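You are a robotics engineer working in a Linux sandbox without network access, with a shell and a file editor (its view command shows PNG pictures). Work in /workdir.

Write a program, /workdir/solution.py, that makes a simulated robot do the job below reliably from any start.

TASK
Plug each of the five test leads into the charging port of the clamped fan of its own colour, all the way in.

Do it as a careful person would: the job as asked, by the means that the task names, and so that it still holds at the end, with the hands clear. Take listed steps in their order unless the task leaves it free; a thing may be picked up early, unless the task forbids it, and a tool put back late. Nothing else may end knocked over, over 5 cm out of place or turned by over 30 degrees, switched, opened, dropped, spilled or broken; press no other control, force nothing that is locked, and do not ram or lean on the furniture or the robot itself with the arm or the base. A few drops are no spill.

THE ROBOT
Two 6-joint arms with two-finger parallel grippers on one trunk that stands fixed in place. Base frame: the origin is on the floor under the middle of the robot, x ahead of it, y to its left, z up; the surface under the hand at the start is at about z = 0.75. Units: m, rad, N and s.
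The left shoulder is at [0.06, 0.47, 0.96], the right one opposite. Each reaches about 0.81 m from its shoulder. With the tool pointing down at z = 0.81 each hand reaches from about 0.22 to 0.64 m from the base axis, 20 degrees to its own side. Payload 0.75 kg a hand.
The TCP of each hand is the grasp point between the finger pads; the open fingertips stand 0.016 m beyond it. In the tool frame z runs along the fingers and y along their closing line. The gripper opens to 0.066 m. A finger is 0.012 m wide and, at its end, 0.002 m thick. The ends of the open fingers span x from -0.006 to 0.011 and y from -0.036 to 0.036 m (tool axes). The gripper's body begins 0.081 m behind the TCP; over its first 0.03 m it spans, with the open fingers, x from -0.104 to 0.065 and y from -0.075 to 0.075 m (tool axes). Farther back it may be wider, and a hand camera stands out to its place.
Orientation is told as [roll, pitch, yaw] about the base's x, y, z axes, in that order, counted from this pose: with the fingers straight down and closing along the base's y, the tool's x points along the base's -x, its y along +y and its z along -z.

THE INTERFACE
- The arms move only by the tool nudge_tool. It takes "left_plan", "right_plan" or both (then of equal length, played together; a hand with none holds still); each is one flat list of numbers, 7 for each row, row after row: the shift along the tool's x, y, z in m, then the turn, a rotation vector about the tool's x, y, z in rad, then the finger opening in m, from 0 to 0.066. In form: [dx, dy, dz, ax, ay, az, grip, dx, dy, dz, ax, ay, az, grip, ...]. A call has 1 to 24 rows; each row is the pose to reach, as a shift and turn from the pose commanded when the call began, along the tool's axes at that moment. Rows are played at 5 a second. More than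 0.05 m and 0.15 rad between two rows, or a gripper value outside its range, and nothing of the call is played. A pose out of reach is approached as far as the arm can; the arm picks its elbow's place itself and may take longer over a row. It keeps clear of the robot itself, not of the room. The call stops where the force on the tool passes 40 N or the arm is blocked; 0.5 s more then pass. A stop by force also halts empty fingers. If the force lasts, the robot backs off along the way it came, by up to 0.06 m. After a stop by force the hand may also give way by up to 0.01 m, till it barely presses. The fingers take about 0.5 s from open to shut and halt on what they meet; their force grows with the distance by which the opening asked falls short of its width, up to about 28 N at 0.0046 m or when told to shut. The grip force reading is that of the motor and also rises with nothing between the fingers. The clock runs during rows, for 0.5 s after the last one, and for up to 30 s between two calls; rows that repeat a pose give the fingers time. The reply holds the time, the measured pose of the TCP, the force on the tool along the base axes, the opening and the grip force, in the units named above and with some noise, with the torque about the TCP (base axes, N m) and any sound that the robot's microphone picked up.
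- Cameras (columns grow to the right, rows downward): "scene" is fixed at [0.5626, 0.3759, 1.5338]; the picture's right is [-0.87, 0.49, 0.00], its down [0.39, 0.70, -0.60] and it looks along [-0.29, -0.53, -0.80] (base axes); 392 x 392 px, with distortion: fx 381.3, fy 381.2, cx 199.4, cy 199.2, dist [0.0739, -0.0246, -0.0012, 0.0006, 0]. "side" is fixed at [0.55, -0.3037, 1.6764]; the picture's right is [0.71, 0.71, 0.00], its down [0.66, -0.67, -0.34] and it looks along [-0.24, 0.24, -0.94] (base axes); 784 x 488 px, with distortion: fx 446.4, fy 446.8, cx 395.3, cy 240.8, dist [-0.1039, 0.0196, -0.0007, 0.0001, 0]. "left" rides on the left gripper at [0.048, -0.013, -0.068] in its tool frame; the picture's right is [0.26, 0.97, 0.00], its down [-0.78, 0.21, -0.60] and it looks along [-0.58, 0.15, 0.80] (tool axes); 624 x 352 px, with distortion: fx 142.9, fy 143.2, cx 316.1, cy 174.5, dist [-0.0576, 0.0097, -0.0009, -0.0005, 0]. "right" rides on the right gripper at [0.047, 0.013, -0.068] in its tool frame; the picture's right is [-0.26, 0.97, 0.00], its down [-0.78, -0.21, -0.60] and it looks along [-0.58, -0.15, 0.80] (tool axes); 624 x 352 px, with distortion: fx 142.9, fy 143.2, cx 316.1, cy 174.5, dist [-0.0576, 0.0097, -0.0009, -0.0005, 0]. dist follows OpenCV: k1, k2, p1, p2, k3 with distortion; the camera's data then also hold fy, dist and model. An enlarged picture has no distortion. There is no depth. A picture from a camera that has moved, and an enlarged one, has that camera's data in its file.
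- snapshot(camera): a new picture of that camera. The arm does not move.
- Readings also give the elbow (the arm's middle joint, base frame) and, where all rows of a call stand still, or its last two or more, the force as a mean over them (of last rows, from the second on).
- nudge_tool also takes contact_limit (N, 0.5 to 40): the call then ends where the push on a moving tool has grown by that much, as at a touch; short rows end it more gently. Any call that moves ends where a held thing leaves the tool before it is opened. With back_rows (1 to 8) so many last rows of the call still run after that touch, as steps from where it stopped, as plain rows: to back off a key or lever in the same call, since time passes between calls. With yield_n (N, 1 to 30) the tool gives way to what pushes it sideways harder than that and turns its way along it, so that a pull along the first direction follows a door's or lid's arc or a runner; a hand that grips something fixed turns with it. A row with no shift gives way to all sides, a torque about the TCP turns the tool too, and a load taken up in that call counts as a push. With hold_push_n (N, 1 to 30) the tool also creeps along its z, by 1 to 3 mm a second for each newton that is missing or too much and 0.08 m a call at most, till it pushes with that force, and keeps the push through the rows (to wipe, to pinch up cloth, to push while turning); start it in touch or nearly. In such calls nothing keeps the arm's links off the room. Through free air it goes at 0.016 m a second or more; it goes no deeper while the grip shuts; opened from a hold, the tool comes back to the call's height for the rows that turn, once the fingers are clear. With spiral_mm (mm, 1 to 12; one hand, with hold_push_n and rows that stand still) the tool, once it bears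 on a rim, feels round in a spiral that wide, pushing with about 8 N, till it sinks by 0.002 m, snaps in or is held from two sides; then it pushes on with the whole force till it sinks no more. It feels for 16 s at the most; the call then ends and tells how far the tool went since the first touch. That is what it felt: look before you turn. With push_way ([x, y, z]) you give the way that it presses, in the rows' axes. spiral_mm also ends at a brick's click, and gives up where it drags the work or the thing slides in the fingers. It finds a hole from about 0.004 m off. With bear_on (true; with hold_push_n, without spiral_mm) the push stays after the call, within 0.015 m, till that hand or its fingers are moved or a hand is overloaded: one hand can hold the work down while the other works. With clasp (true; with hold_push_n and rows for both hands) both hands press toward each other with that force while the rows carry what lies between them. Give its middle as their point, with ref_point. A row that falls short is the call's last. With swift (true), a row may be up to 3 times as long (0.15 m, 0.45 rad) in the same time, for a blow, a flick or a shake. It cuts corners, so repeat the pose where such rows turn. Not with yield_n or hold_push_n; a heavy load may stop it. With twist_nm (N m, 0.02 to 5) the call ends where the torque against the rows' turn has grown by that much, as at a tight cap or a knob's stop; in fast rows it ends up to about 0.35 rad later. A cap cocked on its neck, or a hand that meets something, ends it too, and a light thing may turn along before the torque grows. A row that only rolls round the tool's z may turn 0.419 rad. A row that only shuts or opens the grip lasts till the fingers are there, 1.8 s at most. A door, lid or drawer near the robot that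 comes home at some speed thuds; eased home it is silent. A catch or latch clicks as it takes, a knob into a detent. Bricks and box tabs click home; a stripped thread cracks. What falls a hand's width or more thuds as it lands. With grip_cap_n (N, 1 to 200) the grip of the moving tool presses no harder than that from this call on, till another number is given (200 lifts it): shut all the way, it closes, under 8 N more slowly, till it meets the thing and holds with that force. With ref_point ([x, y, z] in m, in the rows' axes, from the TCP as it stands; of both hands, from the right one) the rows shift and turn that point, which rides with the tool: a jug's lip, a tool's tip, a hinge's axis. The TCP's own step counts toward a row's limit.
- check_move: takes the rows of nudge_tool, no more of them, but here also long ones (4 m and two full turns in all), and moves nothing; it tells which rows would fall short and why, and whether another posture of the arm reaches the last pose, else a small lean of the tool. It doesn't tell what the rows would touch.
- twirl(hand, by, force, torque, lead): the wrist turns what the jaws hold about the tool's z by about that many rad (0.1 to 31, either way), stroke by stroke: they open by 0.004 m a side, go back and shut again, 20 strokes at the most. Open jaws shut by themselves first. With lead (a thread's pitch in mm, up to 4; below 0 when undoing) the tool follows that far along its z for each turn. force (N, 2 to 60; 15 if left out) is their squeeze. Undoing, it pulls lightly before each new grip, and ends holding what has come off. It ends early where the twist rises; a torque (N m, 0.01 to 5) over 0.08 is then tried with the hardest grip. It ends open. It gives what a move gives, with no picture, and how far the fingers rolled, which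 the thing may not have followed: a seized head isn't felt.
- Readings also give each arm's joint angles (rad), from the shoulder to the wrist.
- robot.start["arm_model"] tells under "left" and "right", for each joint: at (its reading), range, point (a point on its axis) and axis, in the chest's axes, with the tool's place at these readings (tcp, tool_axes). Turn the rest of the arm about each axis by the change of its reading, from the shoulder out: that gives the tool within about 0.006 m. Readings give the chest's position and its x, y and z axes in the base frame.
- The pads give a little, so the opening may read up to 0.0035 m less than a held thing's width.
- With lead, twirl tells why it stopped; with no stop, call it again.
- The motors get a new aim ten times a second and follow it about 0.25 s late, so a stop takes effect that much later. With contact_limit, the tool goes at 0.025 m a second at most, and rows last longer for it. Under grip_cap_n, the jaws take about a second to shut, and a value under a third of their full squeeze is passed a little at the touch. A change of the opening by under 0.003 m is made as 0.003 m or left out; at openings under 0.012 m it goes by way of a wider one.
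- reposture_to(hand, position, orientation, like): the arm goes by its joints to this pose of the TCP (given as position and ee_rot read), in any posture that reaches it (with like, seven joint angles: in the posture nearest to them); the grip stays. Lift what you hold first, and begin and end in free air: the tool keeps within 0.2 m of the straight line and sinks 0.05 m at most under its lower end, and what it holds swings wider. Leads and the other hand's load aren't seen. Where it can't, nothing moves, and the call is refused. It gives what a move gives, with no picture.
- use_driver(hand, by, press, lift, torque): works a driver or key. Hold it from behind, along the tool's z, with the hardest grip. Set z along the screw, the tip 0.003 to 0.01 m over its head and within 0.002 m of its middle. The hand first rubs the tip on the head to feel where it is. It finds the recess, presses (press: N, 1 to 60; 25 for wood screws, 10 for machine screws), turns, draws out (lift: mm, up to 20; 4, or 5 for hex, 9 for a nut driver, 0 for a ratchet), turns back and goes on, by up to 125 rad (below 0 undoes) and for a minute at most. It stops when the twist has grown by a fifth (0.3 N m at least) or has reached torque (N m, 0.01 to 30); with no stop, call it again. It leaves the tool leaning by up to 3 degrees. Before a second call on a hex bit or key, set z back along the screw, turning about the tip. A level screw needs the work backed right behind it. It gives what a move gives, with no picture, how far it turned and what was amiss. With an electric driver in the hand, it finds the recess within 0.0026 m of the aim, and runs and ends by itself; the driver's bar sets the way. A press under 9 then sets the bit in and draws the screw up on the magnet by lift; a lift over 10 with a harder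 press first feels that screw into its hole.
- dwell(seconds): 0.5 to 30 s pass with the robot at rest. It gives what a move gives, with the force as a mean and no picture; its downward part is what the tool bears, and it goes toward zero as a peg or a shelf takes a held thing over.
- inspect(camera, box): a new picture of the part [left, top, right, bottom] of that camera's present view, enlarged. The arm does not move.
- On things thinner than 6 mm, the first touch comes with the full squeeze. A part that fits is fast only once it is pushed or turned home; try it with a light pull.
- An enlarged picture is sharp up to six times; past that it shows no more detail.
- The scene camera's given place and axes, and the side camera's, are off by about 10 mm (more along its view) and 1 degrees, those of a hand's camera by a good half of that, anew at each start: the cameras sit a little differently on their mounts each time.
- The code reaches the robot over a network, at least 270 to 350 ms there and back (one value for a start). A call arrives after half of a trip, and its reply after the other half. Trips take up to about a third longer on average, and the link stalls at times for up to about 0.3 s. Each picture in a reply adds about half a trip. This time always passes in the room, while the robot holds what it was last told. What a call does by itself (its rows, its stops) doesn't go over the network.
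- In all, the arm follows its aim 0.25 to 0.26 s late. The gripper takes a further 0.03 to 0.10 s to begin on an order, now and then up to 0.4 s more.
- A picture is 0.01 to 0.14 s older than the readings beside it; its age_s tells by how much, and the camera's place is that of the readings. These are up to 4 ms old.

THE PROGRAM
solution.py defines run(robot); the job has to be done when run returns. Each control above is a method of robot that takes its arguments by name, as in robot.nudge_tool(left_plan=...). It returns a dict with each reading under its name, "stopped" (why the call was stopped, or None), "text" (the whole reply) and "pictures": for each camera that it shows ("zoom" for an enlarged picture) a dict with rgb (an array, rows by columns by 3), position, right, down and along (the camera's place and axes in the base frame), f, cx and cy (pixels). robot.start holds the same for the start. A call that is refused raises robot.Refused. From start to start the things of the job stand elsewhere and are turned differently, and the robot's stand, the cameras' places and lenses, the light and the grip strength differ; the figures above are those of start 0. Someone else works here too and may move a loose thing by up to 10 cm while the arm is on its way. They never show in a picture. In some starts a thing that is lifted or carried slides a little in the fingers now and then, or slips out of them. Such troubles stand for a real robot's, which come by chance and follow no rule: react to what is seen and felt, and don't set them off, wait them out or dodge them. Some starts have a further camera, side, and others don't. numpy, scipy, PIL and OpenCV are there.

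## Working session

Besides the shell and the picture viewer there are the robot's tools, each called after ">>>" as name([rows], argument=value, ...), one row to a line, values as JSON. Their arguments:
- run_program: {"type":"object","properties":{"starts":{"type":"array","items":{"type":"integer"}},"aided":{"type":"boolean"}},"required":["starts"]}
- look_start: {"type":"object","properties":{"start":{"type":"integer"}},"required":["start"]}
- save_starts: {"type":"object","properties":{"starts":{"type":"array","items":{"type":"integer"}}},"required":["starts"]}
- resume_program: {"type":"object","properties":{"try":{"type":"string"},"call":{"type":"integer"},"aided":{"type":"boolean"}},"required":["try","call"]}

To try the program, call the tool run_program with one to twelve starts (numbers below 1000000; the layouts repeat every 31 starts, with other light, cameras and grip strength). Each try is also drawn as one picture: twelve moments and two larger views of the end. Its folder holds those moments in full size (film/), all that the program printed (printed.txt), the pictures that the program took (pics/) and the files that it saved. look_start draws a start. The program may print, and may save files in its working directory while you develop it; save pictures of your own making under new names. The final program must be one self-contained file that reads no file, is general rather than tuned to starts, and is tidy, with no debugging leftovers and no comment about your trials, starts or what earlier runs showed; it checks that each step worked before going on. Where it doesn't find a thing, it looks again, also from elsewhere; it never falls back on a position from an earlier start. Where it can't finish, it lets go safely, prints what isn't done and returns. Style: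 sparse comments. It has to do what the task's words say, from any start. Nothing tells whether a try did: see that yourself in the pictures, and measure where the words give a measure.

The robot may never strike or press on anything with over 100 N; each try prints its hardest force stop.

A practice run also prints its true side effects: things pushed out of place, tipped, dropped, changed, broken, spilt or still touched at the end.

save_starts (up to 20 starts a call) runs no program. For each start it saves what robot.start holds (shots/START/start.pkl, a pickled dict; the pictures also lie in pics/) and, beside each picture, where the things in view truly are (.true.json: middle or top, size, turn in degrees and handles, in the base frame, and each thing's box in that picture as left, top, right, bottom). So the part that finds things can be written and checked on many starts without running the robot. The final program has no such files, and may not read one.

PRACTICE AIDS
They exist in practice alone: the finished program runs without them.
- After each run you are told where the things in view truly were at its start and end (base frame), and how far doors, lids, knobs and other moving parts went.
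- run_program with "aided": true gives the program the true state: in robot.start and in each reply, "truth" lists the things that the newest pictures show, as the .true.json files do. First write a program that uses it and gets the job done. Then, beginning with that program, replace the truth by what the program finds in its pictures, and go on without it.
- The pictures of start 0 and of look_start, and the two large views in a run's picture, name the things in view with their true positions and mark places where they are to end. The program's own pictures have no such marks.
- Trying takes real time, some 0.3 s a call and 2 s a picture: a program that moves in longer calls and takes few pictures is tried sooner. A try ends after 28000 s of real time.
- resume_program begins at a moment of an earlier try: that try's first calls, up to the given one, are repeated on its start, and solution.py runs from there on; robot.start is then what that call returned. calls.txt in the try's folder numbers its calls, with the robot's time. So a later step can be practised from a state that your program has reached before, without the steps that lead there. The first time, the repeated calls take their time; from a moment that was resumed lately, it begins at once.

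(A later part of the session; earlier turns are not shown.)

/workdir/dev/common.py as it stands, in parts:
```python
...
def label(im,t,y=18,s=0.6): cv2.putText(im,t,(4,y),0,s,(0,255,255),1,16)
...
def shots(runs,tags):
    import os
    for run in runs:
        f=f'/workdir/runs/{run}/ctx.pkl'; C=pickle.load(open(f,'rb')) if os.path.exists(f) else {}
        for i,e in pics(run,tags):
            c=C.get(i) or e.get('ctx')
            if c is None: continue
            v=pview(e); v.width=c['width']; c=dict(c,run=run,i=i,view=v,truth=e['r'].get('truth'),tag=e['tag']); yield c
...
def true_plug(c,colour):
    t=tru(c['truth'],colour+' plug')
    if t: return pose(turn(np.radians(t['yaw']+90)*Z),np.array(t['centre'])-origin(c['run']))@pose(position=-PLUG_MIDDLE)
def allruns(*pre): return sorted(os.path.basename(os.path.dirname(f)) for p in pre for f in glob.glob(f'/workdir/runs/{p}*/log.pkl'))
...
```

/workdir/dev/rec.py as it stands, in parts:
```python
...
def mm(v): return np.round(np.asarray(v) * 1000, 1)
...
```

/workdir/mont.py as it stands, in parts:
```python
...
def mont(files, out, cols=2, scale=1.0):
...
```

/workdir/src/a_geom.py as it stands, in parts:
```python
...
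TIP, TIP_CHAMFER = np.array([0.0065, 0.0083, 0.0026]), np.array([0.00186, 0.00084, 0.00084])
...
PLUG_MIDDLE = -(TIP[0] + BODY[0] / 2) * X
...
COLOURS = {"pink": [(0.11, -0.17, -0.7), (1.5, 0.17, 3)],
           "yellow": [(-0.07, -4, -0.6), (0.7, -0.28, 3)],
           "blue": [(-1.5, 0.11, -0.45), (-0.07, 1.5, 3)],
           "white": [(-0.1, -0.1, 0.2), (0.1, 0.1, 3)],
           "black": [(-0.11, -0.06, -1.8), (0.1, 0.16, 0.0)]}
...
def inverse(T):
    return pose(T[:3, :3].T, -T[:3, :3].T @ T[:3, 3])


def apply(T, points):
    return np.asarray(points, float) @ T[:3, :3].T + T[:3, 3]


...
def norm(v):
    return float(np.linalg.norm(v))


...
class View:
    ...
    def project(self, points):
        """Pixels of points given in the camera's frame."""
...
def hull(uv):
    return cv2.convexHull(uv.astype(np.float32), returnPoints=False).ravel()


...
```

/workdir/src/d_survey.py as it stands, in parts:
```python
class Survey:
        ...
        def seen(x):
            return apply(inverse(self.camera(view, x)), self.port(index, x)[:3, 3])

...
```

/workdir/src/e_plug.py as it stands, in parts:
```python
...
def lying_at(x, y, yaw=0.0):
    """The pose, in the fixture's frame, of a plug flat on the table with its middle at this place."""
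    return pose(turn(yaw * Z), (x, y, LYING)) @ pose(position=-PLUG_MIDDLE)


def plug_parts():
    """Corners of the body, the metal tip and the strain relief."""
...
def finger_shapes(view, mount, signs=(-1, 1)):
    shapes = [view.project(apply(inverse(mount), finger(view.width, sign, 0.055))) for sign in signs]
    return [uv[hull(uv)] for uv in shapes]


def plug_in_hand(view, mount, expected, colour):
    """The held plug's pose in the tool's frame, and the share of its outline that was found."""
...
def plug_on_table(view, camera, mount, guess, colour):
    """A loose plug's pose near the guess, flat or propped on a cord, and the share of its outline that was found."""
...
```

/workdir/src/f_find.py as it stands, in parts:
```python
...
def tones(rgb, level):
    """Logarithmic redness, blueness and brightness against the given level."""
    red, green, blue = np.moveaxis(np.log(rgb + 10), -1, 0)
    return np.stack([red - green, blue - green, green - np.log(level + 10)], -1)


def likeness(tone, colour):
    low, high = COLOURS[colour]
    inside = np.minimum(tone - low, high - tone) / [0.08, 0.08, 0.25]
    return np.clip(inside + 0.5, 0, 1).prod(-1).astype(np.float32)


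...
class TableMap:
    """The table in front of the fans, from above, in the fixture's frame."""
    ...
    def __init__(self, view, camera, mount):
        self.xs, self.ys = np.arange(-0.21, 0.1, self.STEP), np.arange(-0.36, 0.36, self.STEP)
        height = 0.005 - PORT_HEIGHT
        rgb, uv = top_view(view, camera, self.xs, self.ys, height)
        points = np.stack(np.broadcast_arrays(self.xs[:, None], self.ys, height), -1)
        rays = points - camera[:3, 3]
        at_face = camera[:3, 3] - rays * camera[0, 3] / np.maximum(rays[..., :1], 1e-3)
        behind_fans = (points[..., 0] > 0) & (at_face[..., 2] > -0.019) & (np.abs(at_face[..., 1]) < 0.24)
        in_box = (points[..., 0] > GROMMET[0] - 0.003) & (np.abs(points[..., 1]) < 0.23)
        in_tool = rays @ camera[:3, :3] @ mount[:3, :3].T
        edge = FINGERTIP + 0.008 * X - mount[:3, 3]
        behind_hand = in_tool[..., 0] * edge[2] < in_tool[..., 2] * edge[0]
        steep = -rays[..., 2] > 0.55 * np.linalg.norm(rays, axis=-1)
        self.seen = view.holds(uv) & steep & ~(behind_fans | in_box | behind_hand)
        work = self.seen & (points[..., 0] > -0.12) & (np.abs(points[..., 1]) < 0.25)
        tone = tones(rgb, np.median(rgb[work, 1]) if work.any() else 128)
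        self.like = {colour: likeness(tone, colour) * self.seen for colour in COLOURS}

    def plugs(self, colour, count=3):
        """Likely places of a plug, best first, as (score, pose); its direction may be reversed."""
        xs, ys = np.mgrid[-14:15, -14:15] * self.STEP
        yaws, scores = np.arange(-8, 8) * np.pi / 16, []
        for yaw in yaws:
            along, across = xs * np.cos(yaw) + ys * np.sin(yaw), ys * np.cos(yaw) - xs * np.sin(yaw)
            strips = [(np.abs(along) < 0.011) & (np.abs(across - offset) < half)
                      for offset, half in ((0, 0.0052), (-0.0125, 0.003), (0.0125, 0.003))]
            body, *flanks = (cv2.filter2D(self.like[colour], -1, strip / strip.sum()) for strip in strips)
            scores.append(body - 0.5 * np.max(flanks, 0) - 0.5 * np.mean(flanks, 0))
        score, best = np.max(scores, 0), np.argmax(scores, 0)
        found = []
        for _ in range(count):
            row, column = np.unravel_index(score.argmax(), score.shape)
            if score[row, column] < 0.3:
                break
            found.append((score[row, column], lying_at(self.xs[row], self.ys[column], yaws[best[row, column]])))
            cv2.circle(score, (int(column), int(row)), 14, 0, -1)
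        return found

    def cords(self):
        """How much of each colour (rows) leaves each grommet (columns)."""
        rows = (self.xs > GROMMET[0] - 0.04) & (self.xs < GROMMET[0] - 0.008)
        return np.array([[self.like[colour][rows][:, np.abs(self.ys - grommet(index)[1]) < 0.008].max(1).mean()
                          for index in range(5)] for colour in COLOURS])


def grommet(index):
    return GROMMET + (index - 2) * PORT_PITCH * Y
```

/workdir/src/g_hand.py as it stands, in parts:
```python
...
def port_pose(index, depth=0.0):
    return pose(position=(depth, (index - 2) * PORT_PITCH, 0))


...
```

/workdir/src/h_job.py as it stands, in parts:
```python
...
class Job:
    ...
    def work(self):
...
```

View /workdir/v/a.png

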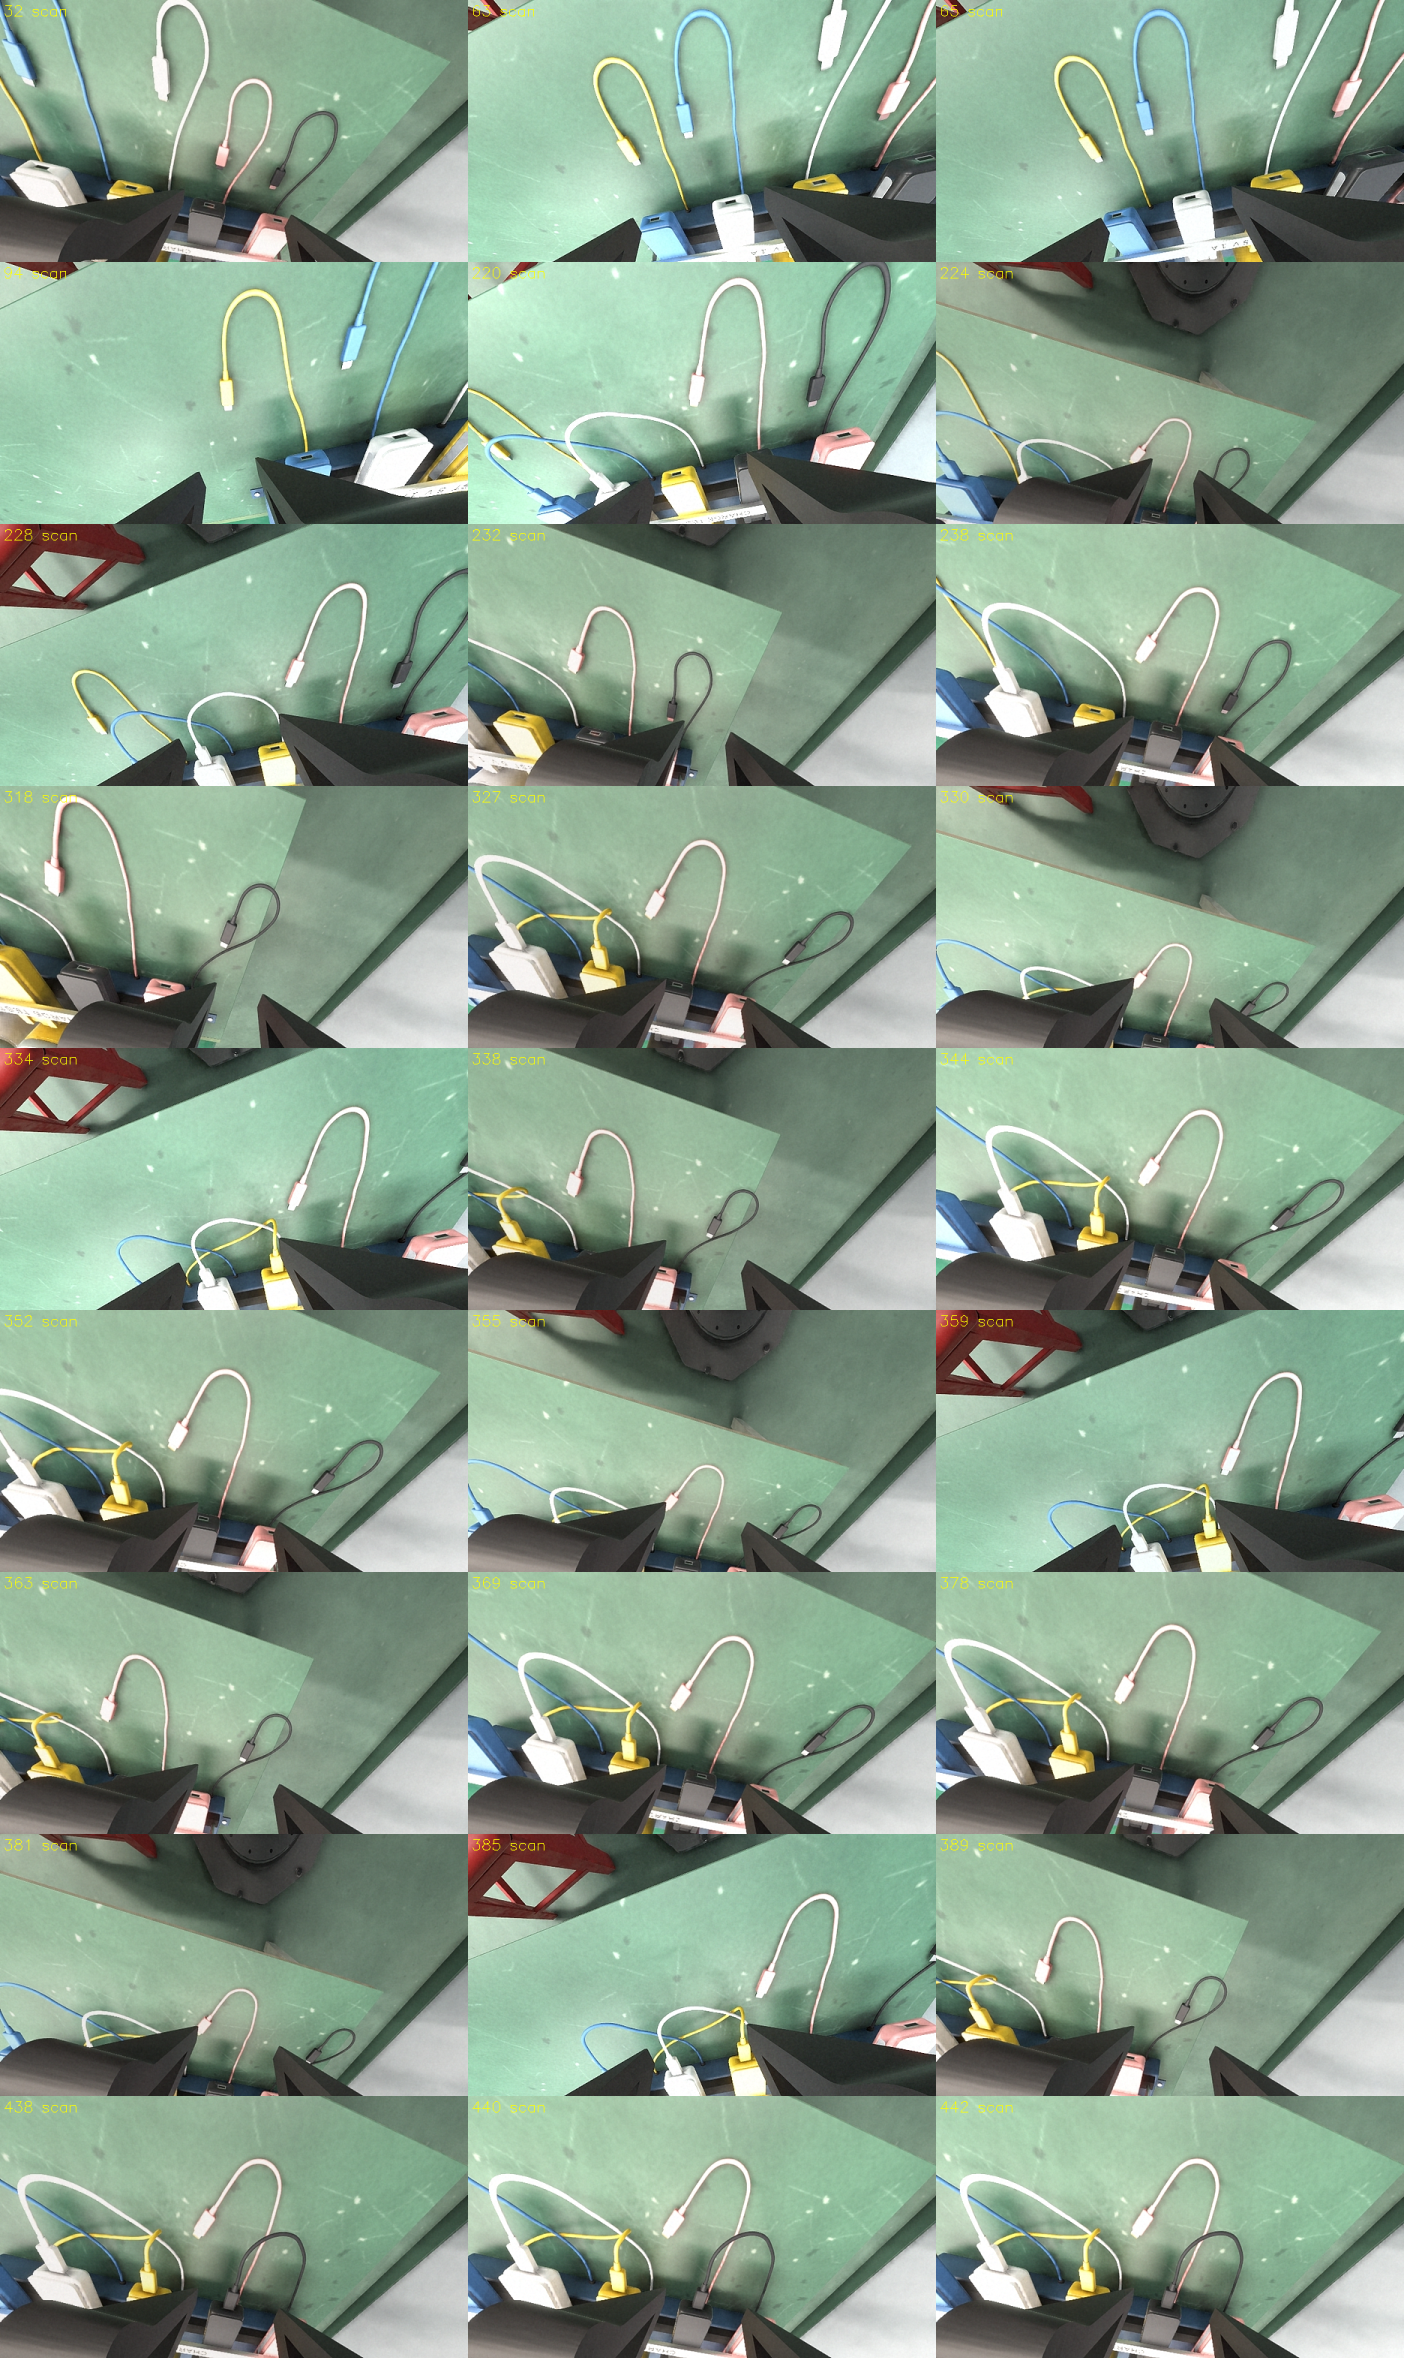

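```bash
cd /workdir && cp -r src old/src_020 && python3 - <<'P'
import re
s=open('src/f_find.py').read()
a=s.index("        work = self.seen & (points[..., 0] > -0.12)")
b=s.index("    def cords(self):")
s=s[:a]+'''        work = self.seen & (points[..., 0] > -0.12) & (np.abs(points[..., 1]) < 0.25)
        level = np.median(rgb[work, 1]) if work.any() else 128
        tone = tones(rgb, level)
        self.like = {colour: likeness(tone, colour) * self.seen for colour in COLOURS}
        table = cv2.medianBlur(np.where(self.seen, rgb[..., 1], level).astype(np.uint8), 31)
        glare = np.clip((tones(rgb, table)[..., 2] - 0.1) / 0.1, 0, 1) * self.seen
        self.light = np.max([glare] + [self.like[colour] for colour in ("pink", "yellow", "blue")], 0)

    def shapes(self, mask, count):
        """Patches of a plug's shape, best first, as (score, row, column, yaw)."""
        yaws, scores = np.arange(-8, 8) * np.pi / 16, []
        for yaw in yaws:
            body, *flanks = (cv2.filter2D(mask, -1, self.strip(yaw, 0.011, half, offset))
                             for offset, half in ((0, 0.0052), (-0.0125, 0.003), (0.0125, 0.003)))
            scores.append(body - 0.5 * np.max(flanks, 0) - 0.5 * np.mean(flanks, 0))
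        score, best = np.max(scores, 0), np.argmax(scores, 0)
        for _ in range(count):
            row, column = np.unravel_index(score.argmax(), score.shape)
            if score[row, column] > 0.3:
                yield score[row, column], row, column, yaws[best[row, column]]
            cv2.circle(score, (int(column), int(row)), 14, 0, -1)

    def strip(self, yaw, length, width, offset=0.0):
        xs, ys = np.mgrid[-14:15, -14:15] * self.STEP
        along, across = xs * np.cos(yaw) + ys * np.sin(yaw), ys * np.cos(yaw) - xs * np.sin(yaw)
        inside = (np.abs(along) < length) & (np.abs(across - offset) < width)
        return inside / inside.sum()

    def plugs(self, colours):
        """Likely plugs of these colours, as (score, colour, pose); a plug's direction may be reversed."""
        for mask, group in ((self.like["black"], {"black"}), (self.light, set(COLOURS) - {"black"})):
            for score, row, column, yaw in self.shapes(mask, 2 + len(group)):
                patch = self.strip(yaw, 0.015, 0.008)
                shares = {colour: cv2.filter2D(self.like[colour], -1, patch)[row, column] for colour in group}
                yield score, shares, lying_at(self.xs[row], self.ys[column], yaw)

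'''+s[b:]
open('src/f_find.py','w').write(s)
P
cat > dev/t_scan.py <<'P'
import os
from dev.common import *
rows=[];fp=[];miss=[]
for c in shots(allruns(*sys.argv[1:]),['scan']):
    v=c['view']; t=TableMap(v,c['camera'],c['mount'])
    if not c['truth']: continue
    found=list(t.plugs(list(COLOURS))); used=set()
    for col in COLOURS:
        P=true_plug(c,col)
        if P is None: continue
        m=apply(P,PLUG_MIDDLE); ij=(np.searchsorted(t.xs,m[0]),np.searchsorted(t.ys,m[1]))
        if P[2,3]>-.045: continue
        k=[k for k,f in enumerate(found) if norm((apply(f[2],PLUG_MIDDLE)-m)[:2])<.014 and (col=='black')==('black' in f[1])]
        used|=set(k)
        vis=t.seen[ij[0]-7:ij[0]+8,ij[1]-4:ij[1]+5].mean()
        if k: f=found[k[0]]; rows.append((col,c['run'],c['i'],vis,f[0],f[1]))
        elif vis>.8: miss.append((col,c['run'],c['i'],vis))
    fp+=[(round(f[0],2),c['run'],c['i'],mm(apply(f[2],PLUG_MIDDLE)[:2]),{k:round(float(x),2) for k,x in f[1].items() if x>.05}) for k,f in enumerate(found) if k not in used]
for col in COLOURS:
    R=[r for r in rows if r[0]==col and r[3]>.8]; s=np.array([r[4] for r in R])
    print(col,len(R),'score',np.percentile(s,[0,5,25,50]).round(2),{k:np.percentile([r[5][k] for r in R],[0,5,50,95,100]).round(2).tolist() for k in R[0][5]})
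    print('    low',[(r[1],r[2],round(r[4],2)) for r in R if r[4]<.6][:8])
print('miss',miss); fp.sort(key=lambda f:-f[0]); print(len(fp)); [print(f) for f in fp[:14]]
P
python3 -m dev.t_scan 013 014 015 016 017 018 019 020
```

```text
Traceback (most recent call last):
  File "/workdir/dev/t_scan.py", line 4, in <module>
    for c in shots(allruns(*sys.argv[1:]),['scan']):
             ~~~~~^^^^^^^^^^^^^^^^^^^^^^^^^^^^^^^^^
  File "/workdir/dev/common.py", line 36, in shots
    for i,e in pics(run,tags):
               ~~~~^^^^^^^^^^
  File "/workdir/dev/common.py", line 15, in pics
    return [(i,e) for i,e in enumerate(load(run)) if e['name'] in ('inspect','snapshot') and (tags is None or e['tag'] in tags)]
                                                     ~^^^^^^^^
KeyError: 'name'
```

```bash
cd /workdir && python3 -m dev.t_scan 016 017 018 019 020
```

```text
pink 65 score [0.62 0.74 0.99 1.  ] {'white': [-0.0, -0.0, 0.41, 0.64, 0.67], 'yellow': [-0.0, -0.0, 0.0, 0.0, 0.0], 'pink': [0.0, 0.05, 0.27, 0.83, 0.91], 'blue': [-0.0, 0.0, 0.0, 0.0, 0.0]}
    low []
yellow 34 score [0.56 0.84 0.88 1.  ] {'white': [-0.0, -0.0, 0.0, 0.18, 0.28], 'yellow': [0.25, 0.33, 0.68, 0.8, 0.83], 'pink': [-0.0, -0.0, 0.0, 0.0, 0.0], 'blue': [-0.0, -0.0, 0.0, 0.05, 0.17]}
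    low [('020_start3', 220, np.float32(0.56))]
blue 29 score [0.61 0.69 0.87 0.99] {'white': [-0.0, -0.0, 0.03, 0.07, 0.1], 'yellow': [-0.0, -0.0, 0.0, 0.12, 0.17], 'pink': [-0.0, -0.0, 0.0, 0.0, 0.0], 'blue': [0.11, 0.13, 0.63, 0.78, 0.87]}
    low []
white 32 score [0.66 0.84 1.   1.  ] {'white': [0.55, 0.63, 0.71, 0.78, 0.78], 'yellow': [-0.0, -0.0, 0.0, 0.03, 0.03], 'pink': [-0.0, -0.0, 0.0, 0.0, 0.0], 'blue': [-0.0, -0.0, 0.0, 0.0, 0.01]}
    low []
black 49 score [0.8  0.81 0.93 0.97] {'black': [0.5, 0.55, 0.64, 0.76, 0.79]}
    low []
miss []
446
(np.float32(0.99), '018_start0', 25, array([   7.5, -141. ]), {'white': 0.16, 'yellow': 0.29})
(np.float32(0.94), '020_start1', 382, array([ 22.5, 183. ]), {'pink': 0.75})
(np.float32(0.93), '018_start0', 161, array([ 18., -60.]), {'white': 0.66, 'blue': 0.07})
(np.float32(0.93), '018_start0', 161, array([  19.5, -172.5]), {'blue': 0.7})
(np.float32(0.93), '020_start1', 378, array([ 22.5, 183. ]), {'pink': 0.76})
(np.float32(0.93), '020_start1', 380, array([ 22.5, 183. ]), {'pink': 0.76})
(np.float32(0.92), '018_start0', 237, array([-15. , -40.5]), {'yellow': 0.7})
(np.float32(0.92), '020_start1', 374, array([ 22.5, 183. ]), {'pink': 0.79})
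(np.float32(0.92), '020_start1', 376, array([ 22.5, 183. ]), {'pink': 0.76})
(np.float32(0.89), '020_start3', 228, array([-178.5, -147. ]), {})
(np.float32(0.89), '020_start3', 330, array([-195. ,  -43.5]), {})
(np.float32(0.89), '020_start3', 344, array([ 21. , -22.5]), {'yellow': 0.56})
(np.float32(0.88), '020_start1', 32, array([  16.5, -157.5]), {'white': 0.19})
(np.float32(0.88), '020_start3', 334, array([-180., -150.]), {})
```

```bash
cd /workdir && cat > dev/t_close.py <<'P'
from dev.common import *
def shares(view,T):
    uv=view.project(apply(T,plug_parts()[0])); mask=np.zeros(view.rgb.shape[:2],np.uint8)
    cv2.fillConvexPoly(mask,np.round(uv[hull(uv)]).astype(np.int32),1)
    for s in finger_shapes(view,view.mount): cv2.fillConvexPoly(mask,np.round(s).astype(np.int32),0)
    tone=tones(view.rgb[mask>0],np.median(view.rgb[...,1]))
    return [likeness(tone,c).mean() for c in COLOURS]
rows={}
for c in shots(allruns(*sys.argv[1:]),['measure_lying','measure_held','measure_seated']):
    v=c['view']; v.mount=c['mount']; col=c['colour']
    if col is None: continue
    if c['tag']=='measure_lying':
        if 'plug' not in c: continue
        T,sh=plug_on_table(v,c['camera'],c['mount'],c['plug'],col); T=inverse(c['camera'])@T
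    elif c['tag']=='measure_held':
        T,sh=plug_in_hand(v,c['mount'],c['held'],col); T=inverse(c['mount'])@T
    else:
        if 'index' not in c: continue
        T=inverse(c['camera'])@port_pose(c['index'],TIP[0]); sh=1
    if sh>.5: rows.setdefault((c['tag'],col),[]).append(shares(v,T))
print(list(COLOURS))
for k in sorted(rows):
    a=np.array(rows[k]); print(k,len(a),'min',a.min(0).round(2),'max',a.max(0).round(2))
P
time python3 -m dev.t_close 018 019 020
```

```text
['pink', 'yellow', 'blue', 'white', 'black']
('measure_held', 'black') 15 min [0.   0.   0.   0.   0.22] max [0.16 0.   0.   0.58 0.87]
('measure_held', 'blue') 14 min [0.   0.   0.68 0.   0.  ] max [0.   0.   0.99 0.   0.  ]
('measure_held', 'pink') 14 min [0.9 0.  0.  0.  0. ] max [0.99 0.   0.   0.03 0.01]
('measure_held', 'white') 15 min [0.   0.   0.   0.49 0.01] max [0.   0.   0.   0.93 0.15]
('measure_held', 'yellow') 17 min [0.   0.69 0.   0.   0.  ] max [0.   0.99 0.   0.   0.  ]
('measure_lying', 'black') 10 min [0.   0.   0.   0.   0.81] max [0.03 0.   0.   0.   0.93]
('measure_lying', 'blue') 8 min [0.   0.   0.79 0.   0.  ] max [0.   0.   0.88 0.   0.  ]
('measure_lying', 'pink') 11 min [0.77 0.   0.   0.   0.  ] max [0.99 0.   0.   0.13 0.01]
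('measure_lying', 'white') 9 min [0.   0.   0.   0.7  0.02] max [0.   0.   0.   0.89 0.11]
('measure_lying', 'yellow') 14 min [0.   0.86 0.   0.   0.  ] max [0.   0.97 0.   0.   0.  ]
('measure_seated', 'black') 9 min [0.   0.   0.   0.31 0.07] max [0.01 0.   0.08 0.72 0.17]
('measure_seated', 'blue') 9 min [0.   0.   0.89 0.   0.  ] max [0.   0.   0.97 0.   0.  ]
('measure_seated', 'pink') 11 min [0.17 0.   0.   0.   0.  ] max [0.97 0.   0.   0.39 0.09]
('measure_seated', 'white') 9 min [0.   0.   0.   0.73 0.  ] max [0.   0.   0.   0.97 0.  ]
('measure_seated', 'yellow') 9 min [0.   0.86 0.   0.   0.  ] max [0.   0.99 0.   0.01 0.  ]
real	1m0.901s
user	1m0.274s
sys	0m1.926s
```

```bash
cd /workdir && for r in 018_start0 020_start1 020_start3 020_start5 020_start7; do echo $r; grep -E "TAKE|lying 0.[5-9]" runs/$r/full.txt | sed 's/^\[[0-9]*\] //' | awk '/TAKE/{t=$2" "$3" "$5" "$7$8","$9} /lying/{print "   ",t,"|",$0}' | sed 's/  */ /g'; done
```

```text
018_start0
020_start1
 yellow right 0.35 [-37.5,-223. | lying 0.96 [ -15.9 -144.5 -0.2] [-0. -0. -0.]
 blue right 0.35 [6.5,-160. | lying 0.92 [ -72.8 -107.4 -0.1] [-0.01 0.01 0.01]
 white right 0.35 [6.5,-80. | lying 0.99 [-38.8 -18. -0.1] [-0. 0. 0.1]
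 pink right 0.45 [-37.537.,-62.2] | lying 0.97 [-12.3 97.2 -0.2] [-0. -0.01 0.1 ]
 black left 0.35 [6.5,80. | lying 0.85 [-36.7 128.1 -0.6] [0.03 0.02 0.02]
 pink left 0.55 [6.5,160. | lying 0.79 [-48.5 38.1 0.1] [-0. 0.01 -0.46]
 yellow right 0.35 [6.50.,0. | lying 0.97 [ -48.9 -220.1 -0.2] [ 0. 0.02 -0.45]
020_start3
 yellow right 0.35 [-37.5,-223. | lying 0.95 [ -50.1 -173.9 -0.5] [0.01 0.01 0.05]
 blue right 0.35 [6.5,-160. | lying 0.93 [ -61.4 -106.8 -0.3] [-0. 0. -0.1]
 white right 0.35 [6.5,-80. | lying 0.98 [-82.6 15.5 0. ] [-0. -0. 0.04]
 pink left 0.35 [-37.537.,-62.2] | lying 0.96 [-26.2 83. -0.3] [-0.01 -0.01 -0.02]
 yellow right 0.35 [6.50.,0. | lying 0.91 [ -52.1 -223.3 -1.2] [ 0.01 -0. -0.19]
 yellow right 0.35 [6.50.,0. | lying 0.95 [ -52.5 -223.1 -0.6] [-0.01 0. -0.19]
 black left 0.35 [-37.5223.,-62.2] | lying 0.92 [-16.4 158.8 -0.7] [ 0.01 -0. 0. ]
 black left 0.35 [6.5,80. | lying 0.93 [-43.7 214.8 -0.6] [ 0.11 -0.01 -0.15]
020_start5
 yellow right 0.35 [-37.5,-223. | lying 0.96 [ -18.6 -191.8 -0.7] [-0.01 0.01 0.13]
 blue right 0.35 [6.5,-160. | lying 0.93 [-58.2 -78.9 -0.3] [-0. -0.01 0.01]
 white right 0.35 [6.5,-80. | lying 0.92 [-67.7 -16.9 0.1] [-0.01 -0. -0.07]
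 white right 0.35 [6.5,-80. | lying 0.92 [-68.2 -17.3 0.5] [-0. 0. -0.07]
 pink left 0.35 [-37.537.,-62.2] | lying 0.96 [-66. 90.1 -0.1] [-0.01 0.01 -0.09]
 black left 0.35 [6.5,80. | lying 0.96 [-67.6 138.8 -0.9] [ 0.01 0. -0.02]
 pink left 0.35 [6.5,160. | lying 0.97 [-55.9 35.7 0. ] [ 0. 0.01 -0. ]
 yellow right 0.65 [6.50.,0. | lying 0.98 [ -50.4 -220.6 -0.5] [ 0. 0. -0.37]
020_start7
 blue right 0.35 [6.5,-160. | lying 0.96 [-49.8 -89.3 -0.6] [ 0. -0.01 -0.03]
 white right 0.35 [6.5,-80. | lying 0.91 [-18.8 12.9 -0.1] [-0. 0. 0.01]
 pink right 0.35 [-37.537.,-62.2] | lying 0.97 [-23.2 70.6 0. ] [ 0. -0. 0.01]
 black left 0.35 [6.5,80. | lying 0.86 [-75.5 128.9 -0.4] [ 0. 0.01 -0.06]
 pink left 0.55 [6.5,160. | lying 0.99 [-49.5 36. -0.3] [-0.01 0. -0.43]
 yellow right 0.35 [6.50.,0. | lying 0.71 [ -7.3 -219.7 -0.5] [-0.02 -0.01 0.07]
```

```bash
cd /workdir && python3 - <<'P'
from dev.common import *
ims=[]
for c in shots(['020_start7'],['scan','measure_lying','measure_held','measure_seated','sight_port']):
    if 205<c['i']<305: print(c['i'],c['tag'],end='; '); im=bgr(c['view']); label(im,f"{c['i']} {c['tag']}",30,1); ims.append(im)
mont(ims,'v/a.png',4,0.5)
P
```

```text
213 scan; 217 sight_port; 220 measure_lying; 235 measure_held; 237 measure_held; 259 measure_seated; 262 sight_port; 265 measure_lying; 276 measure_held; 279 measure_held; 
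```

View /workdir/runs/020_start7/film/11_545s.png

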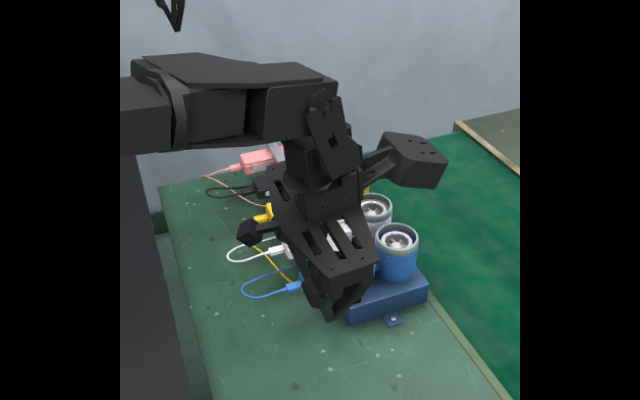

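```bash
cd /workdir && python3 - <<'P'
from dev.common import *
ims=[]
for run,lo,hi in (('020_start1',258,312),('020_start7',258,304)):
  for c in shots([run],['scan','measure_lying','measure_held','measure_seated','sight_port']):
    if lo<c['i']<hi: im=bgr(c['view'],0.8); label(im,f"{run[-1]} {c['i']} {c['tag']}",30,1); ims.append(im)
print(len(ims))
mont(ims,'v/a.png',3,0.6)
P
grep -A45 "TAKE pink left" runs/020_start1/full.txt | cut -c1-150 | head -60
```

```text
11
[260] TAKE pink left pitch 0.55 to [  6.5 160.    0. ]
[263] sight True [ 0.2 -0.2]
[266] lying 0.79 [-48.5  38.1   0.1] [-0.    0.01 -0.46]
[268]   0.0 [-9.9  5.9 14. ] [ 0. -3.  1.]
[269]   0.0 [-8.8  7.2 10. ] [-2.  6.  4.]
[270]   0.0 [-8.6  4.   9.9] [-2.  7.  3.]
[271]   0.0 [-5.6  3.1  7.8] [-2.  7.  3.]
[272]   0.0 [-3.1  3.   5.1] [-2.  6.  4.]
[273]   0.0 [-1.5  1.6  1.2] [-3.  6.  2.]
[274]   0.0 [-0.  -1.2  0.8] [-3.  8.  5.]
[275]   0.0 [ 0.2 -1.7  0.8] [-4.  7.  7.]
[276]   0.0 [ 1.3 -3.4  0.6] [-7. 11. 12.]
[277]   0.0 [ 1.6 -4.1  0.7] [-4.  4.  9.]
[278]   0.0 [ 1.6 -4.5  0.6] [-6.  2. 14.]
[279] pick [ 3.5 -3.3  0.7] 0.0113
[281] held 0.99 [ -0.1   0.   -0.3   4.3  18.1 -10.1] 0.0113
[282]    ! carry left hand out of reach, approached as far as the arm can: row 3 (row 3: the arm would meet the robot's body; short by 0.002 m and 0.0
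[284] held 0.99 [-0.5 -0.1  0.2  1.1 -2.8  0.5] 0.0113
[285]   0.0 [-20.2  -1.7  -1.2] [ 2. -8. -4.] 
[286]   0.0 [-18.    0.9  -0.9] [ 2. -7. -4.] 
[287]   0.0 [-14.9   2.9  -0.8] [ 1. -2. -4.] 
[288]   0.0 [-13.5   2.7   0.1] [-2.  3. -1.] 
[289]   0.0 [-9.3 -0.8  3.6] [-2.  4.  0.] 
[290]   0.0 [-6.3 -0.7  3.7] [-3.  6.  2.] 
[291]   0.0 [-4.3 -0.4  0.6] [-3.  4.  2.] 
[292]   0.0 [-3.7 -0.6 -0.6] [-3.  7.  2.] 
[293]   0.0 [-3.6 -0.6 -0.6] [-3.  5.  1.] 
[294]   0.0 [-3.5 -0.6 -0.5] [-2.  4.  1.] 
[295]   0.0 [-3.5 -0.2 -0.6] [-2.  4. -1.] 
[296]   0.0 [-0.3 -0.2  0.1] [-1. -2. -0.] 
[297]   0.0 [-0.2 -0.4  0.1] [-1.  2.  0.] 
[298]   2.5 [ 0.2 -0.1  0. ] [-5.  2.  1.] 
[299]   5.0 [1.4 0.2 0.1] [-9.  5. -2.] 
[300]   5.0 [1.4 0.2 0. ] [-9.  7.  1.] 
[301]   7.5 [1.9 0.  0.1] [-11.   3.   1.] 
[302]  10.0 [ 3.5  0.2 -0. ] [-14.   5.   0.] 
[303]  10.0 [ 4.   0.2 -0. ] [-15.   5.   1.] 
[304]  12.5 [4.3 0.2 0.1] [-17.   3.   3.] 
[305]    ! steer heard: snap
[305]  15.0 [ 6.4  0.6 -0.1] [-19.   6.   0.] heard: snap
[306] push True [ 6.6  0.6 -0.1] heard: snap 
[311] seated pink 0.29 1.0 [ -0.7  -1.4   0.1   1.3 -13.4  -8. ]
[311] TROUBLE pink the plug did not stay in
[314]   seen pink 0.84 [ 16.5 195. ] 0.2
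[314] plan 0.2 yellow pink
[314] TAKE yellow right pitch 0.35 to [6.5 0.  0. ]
```

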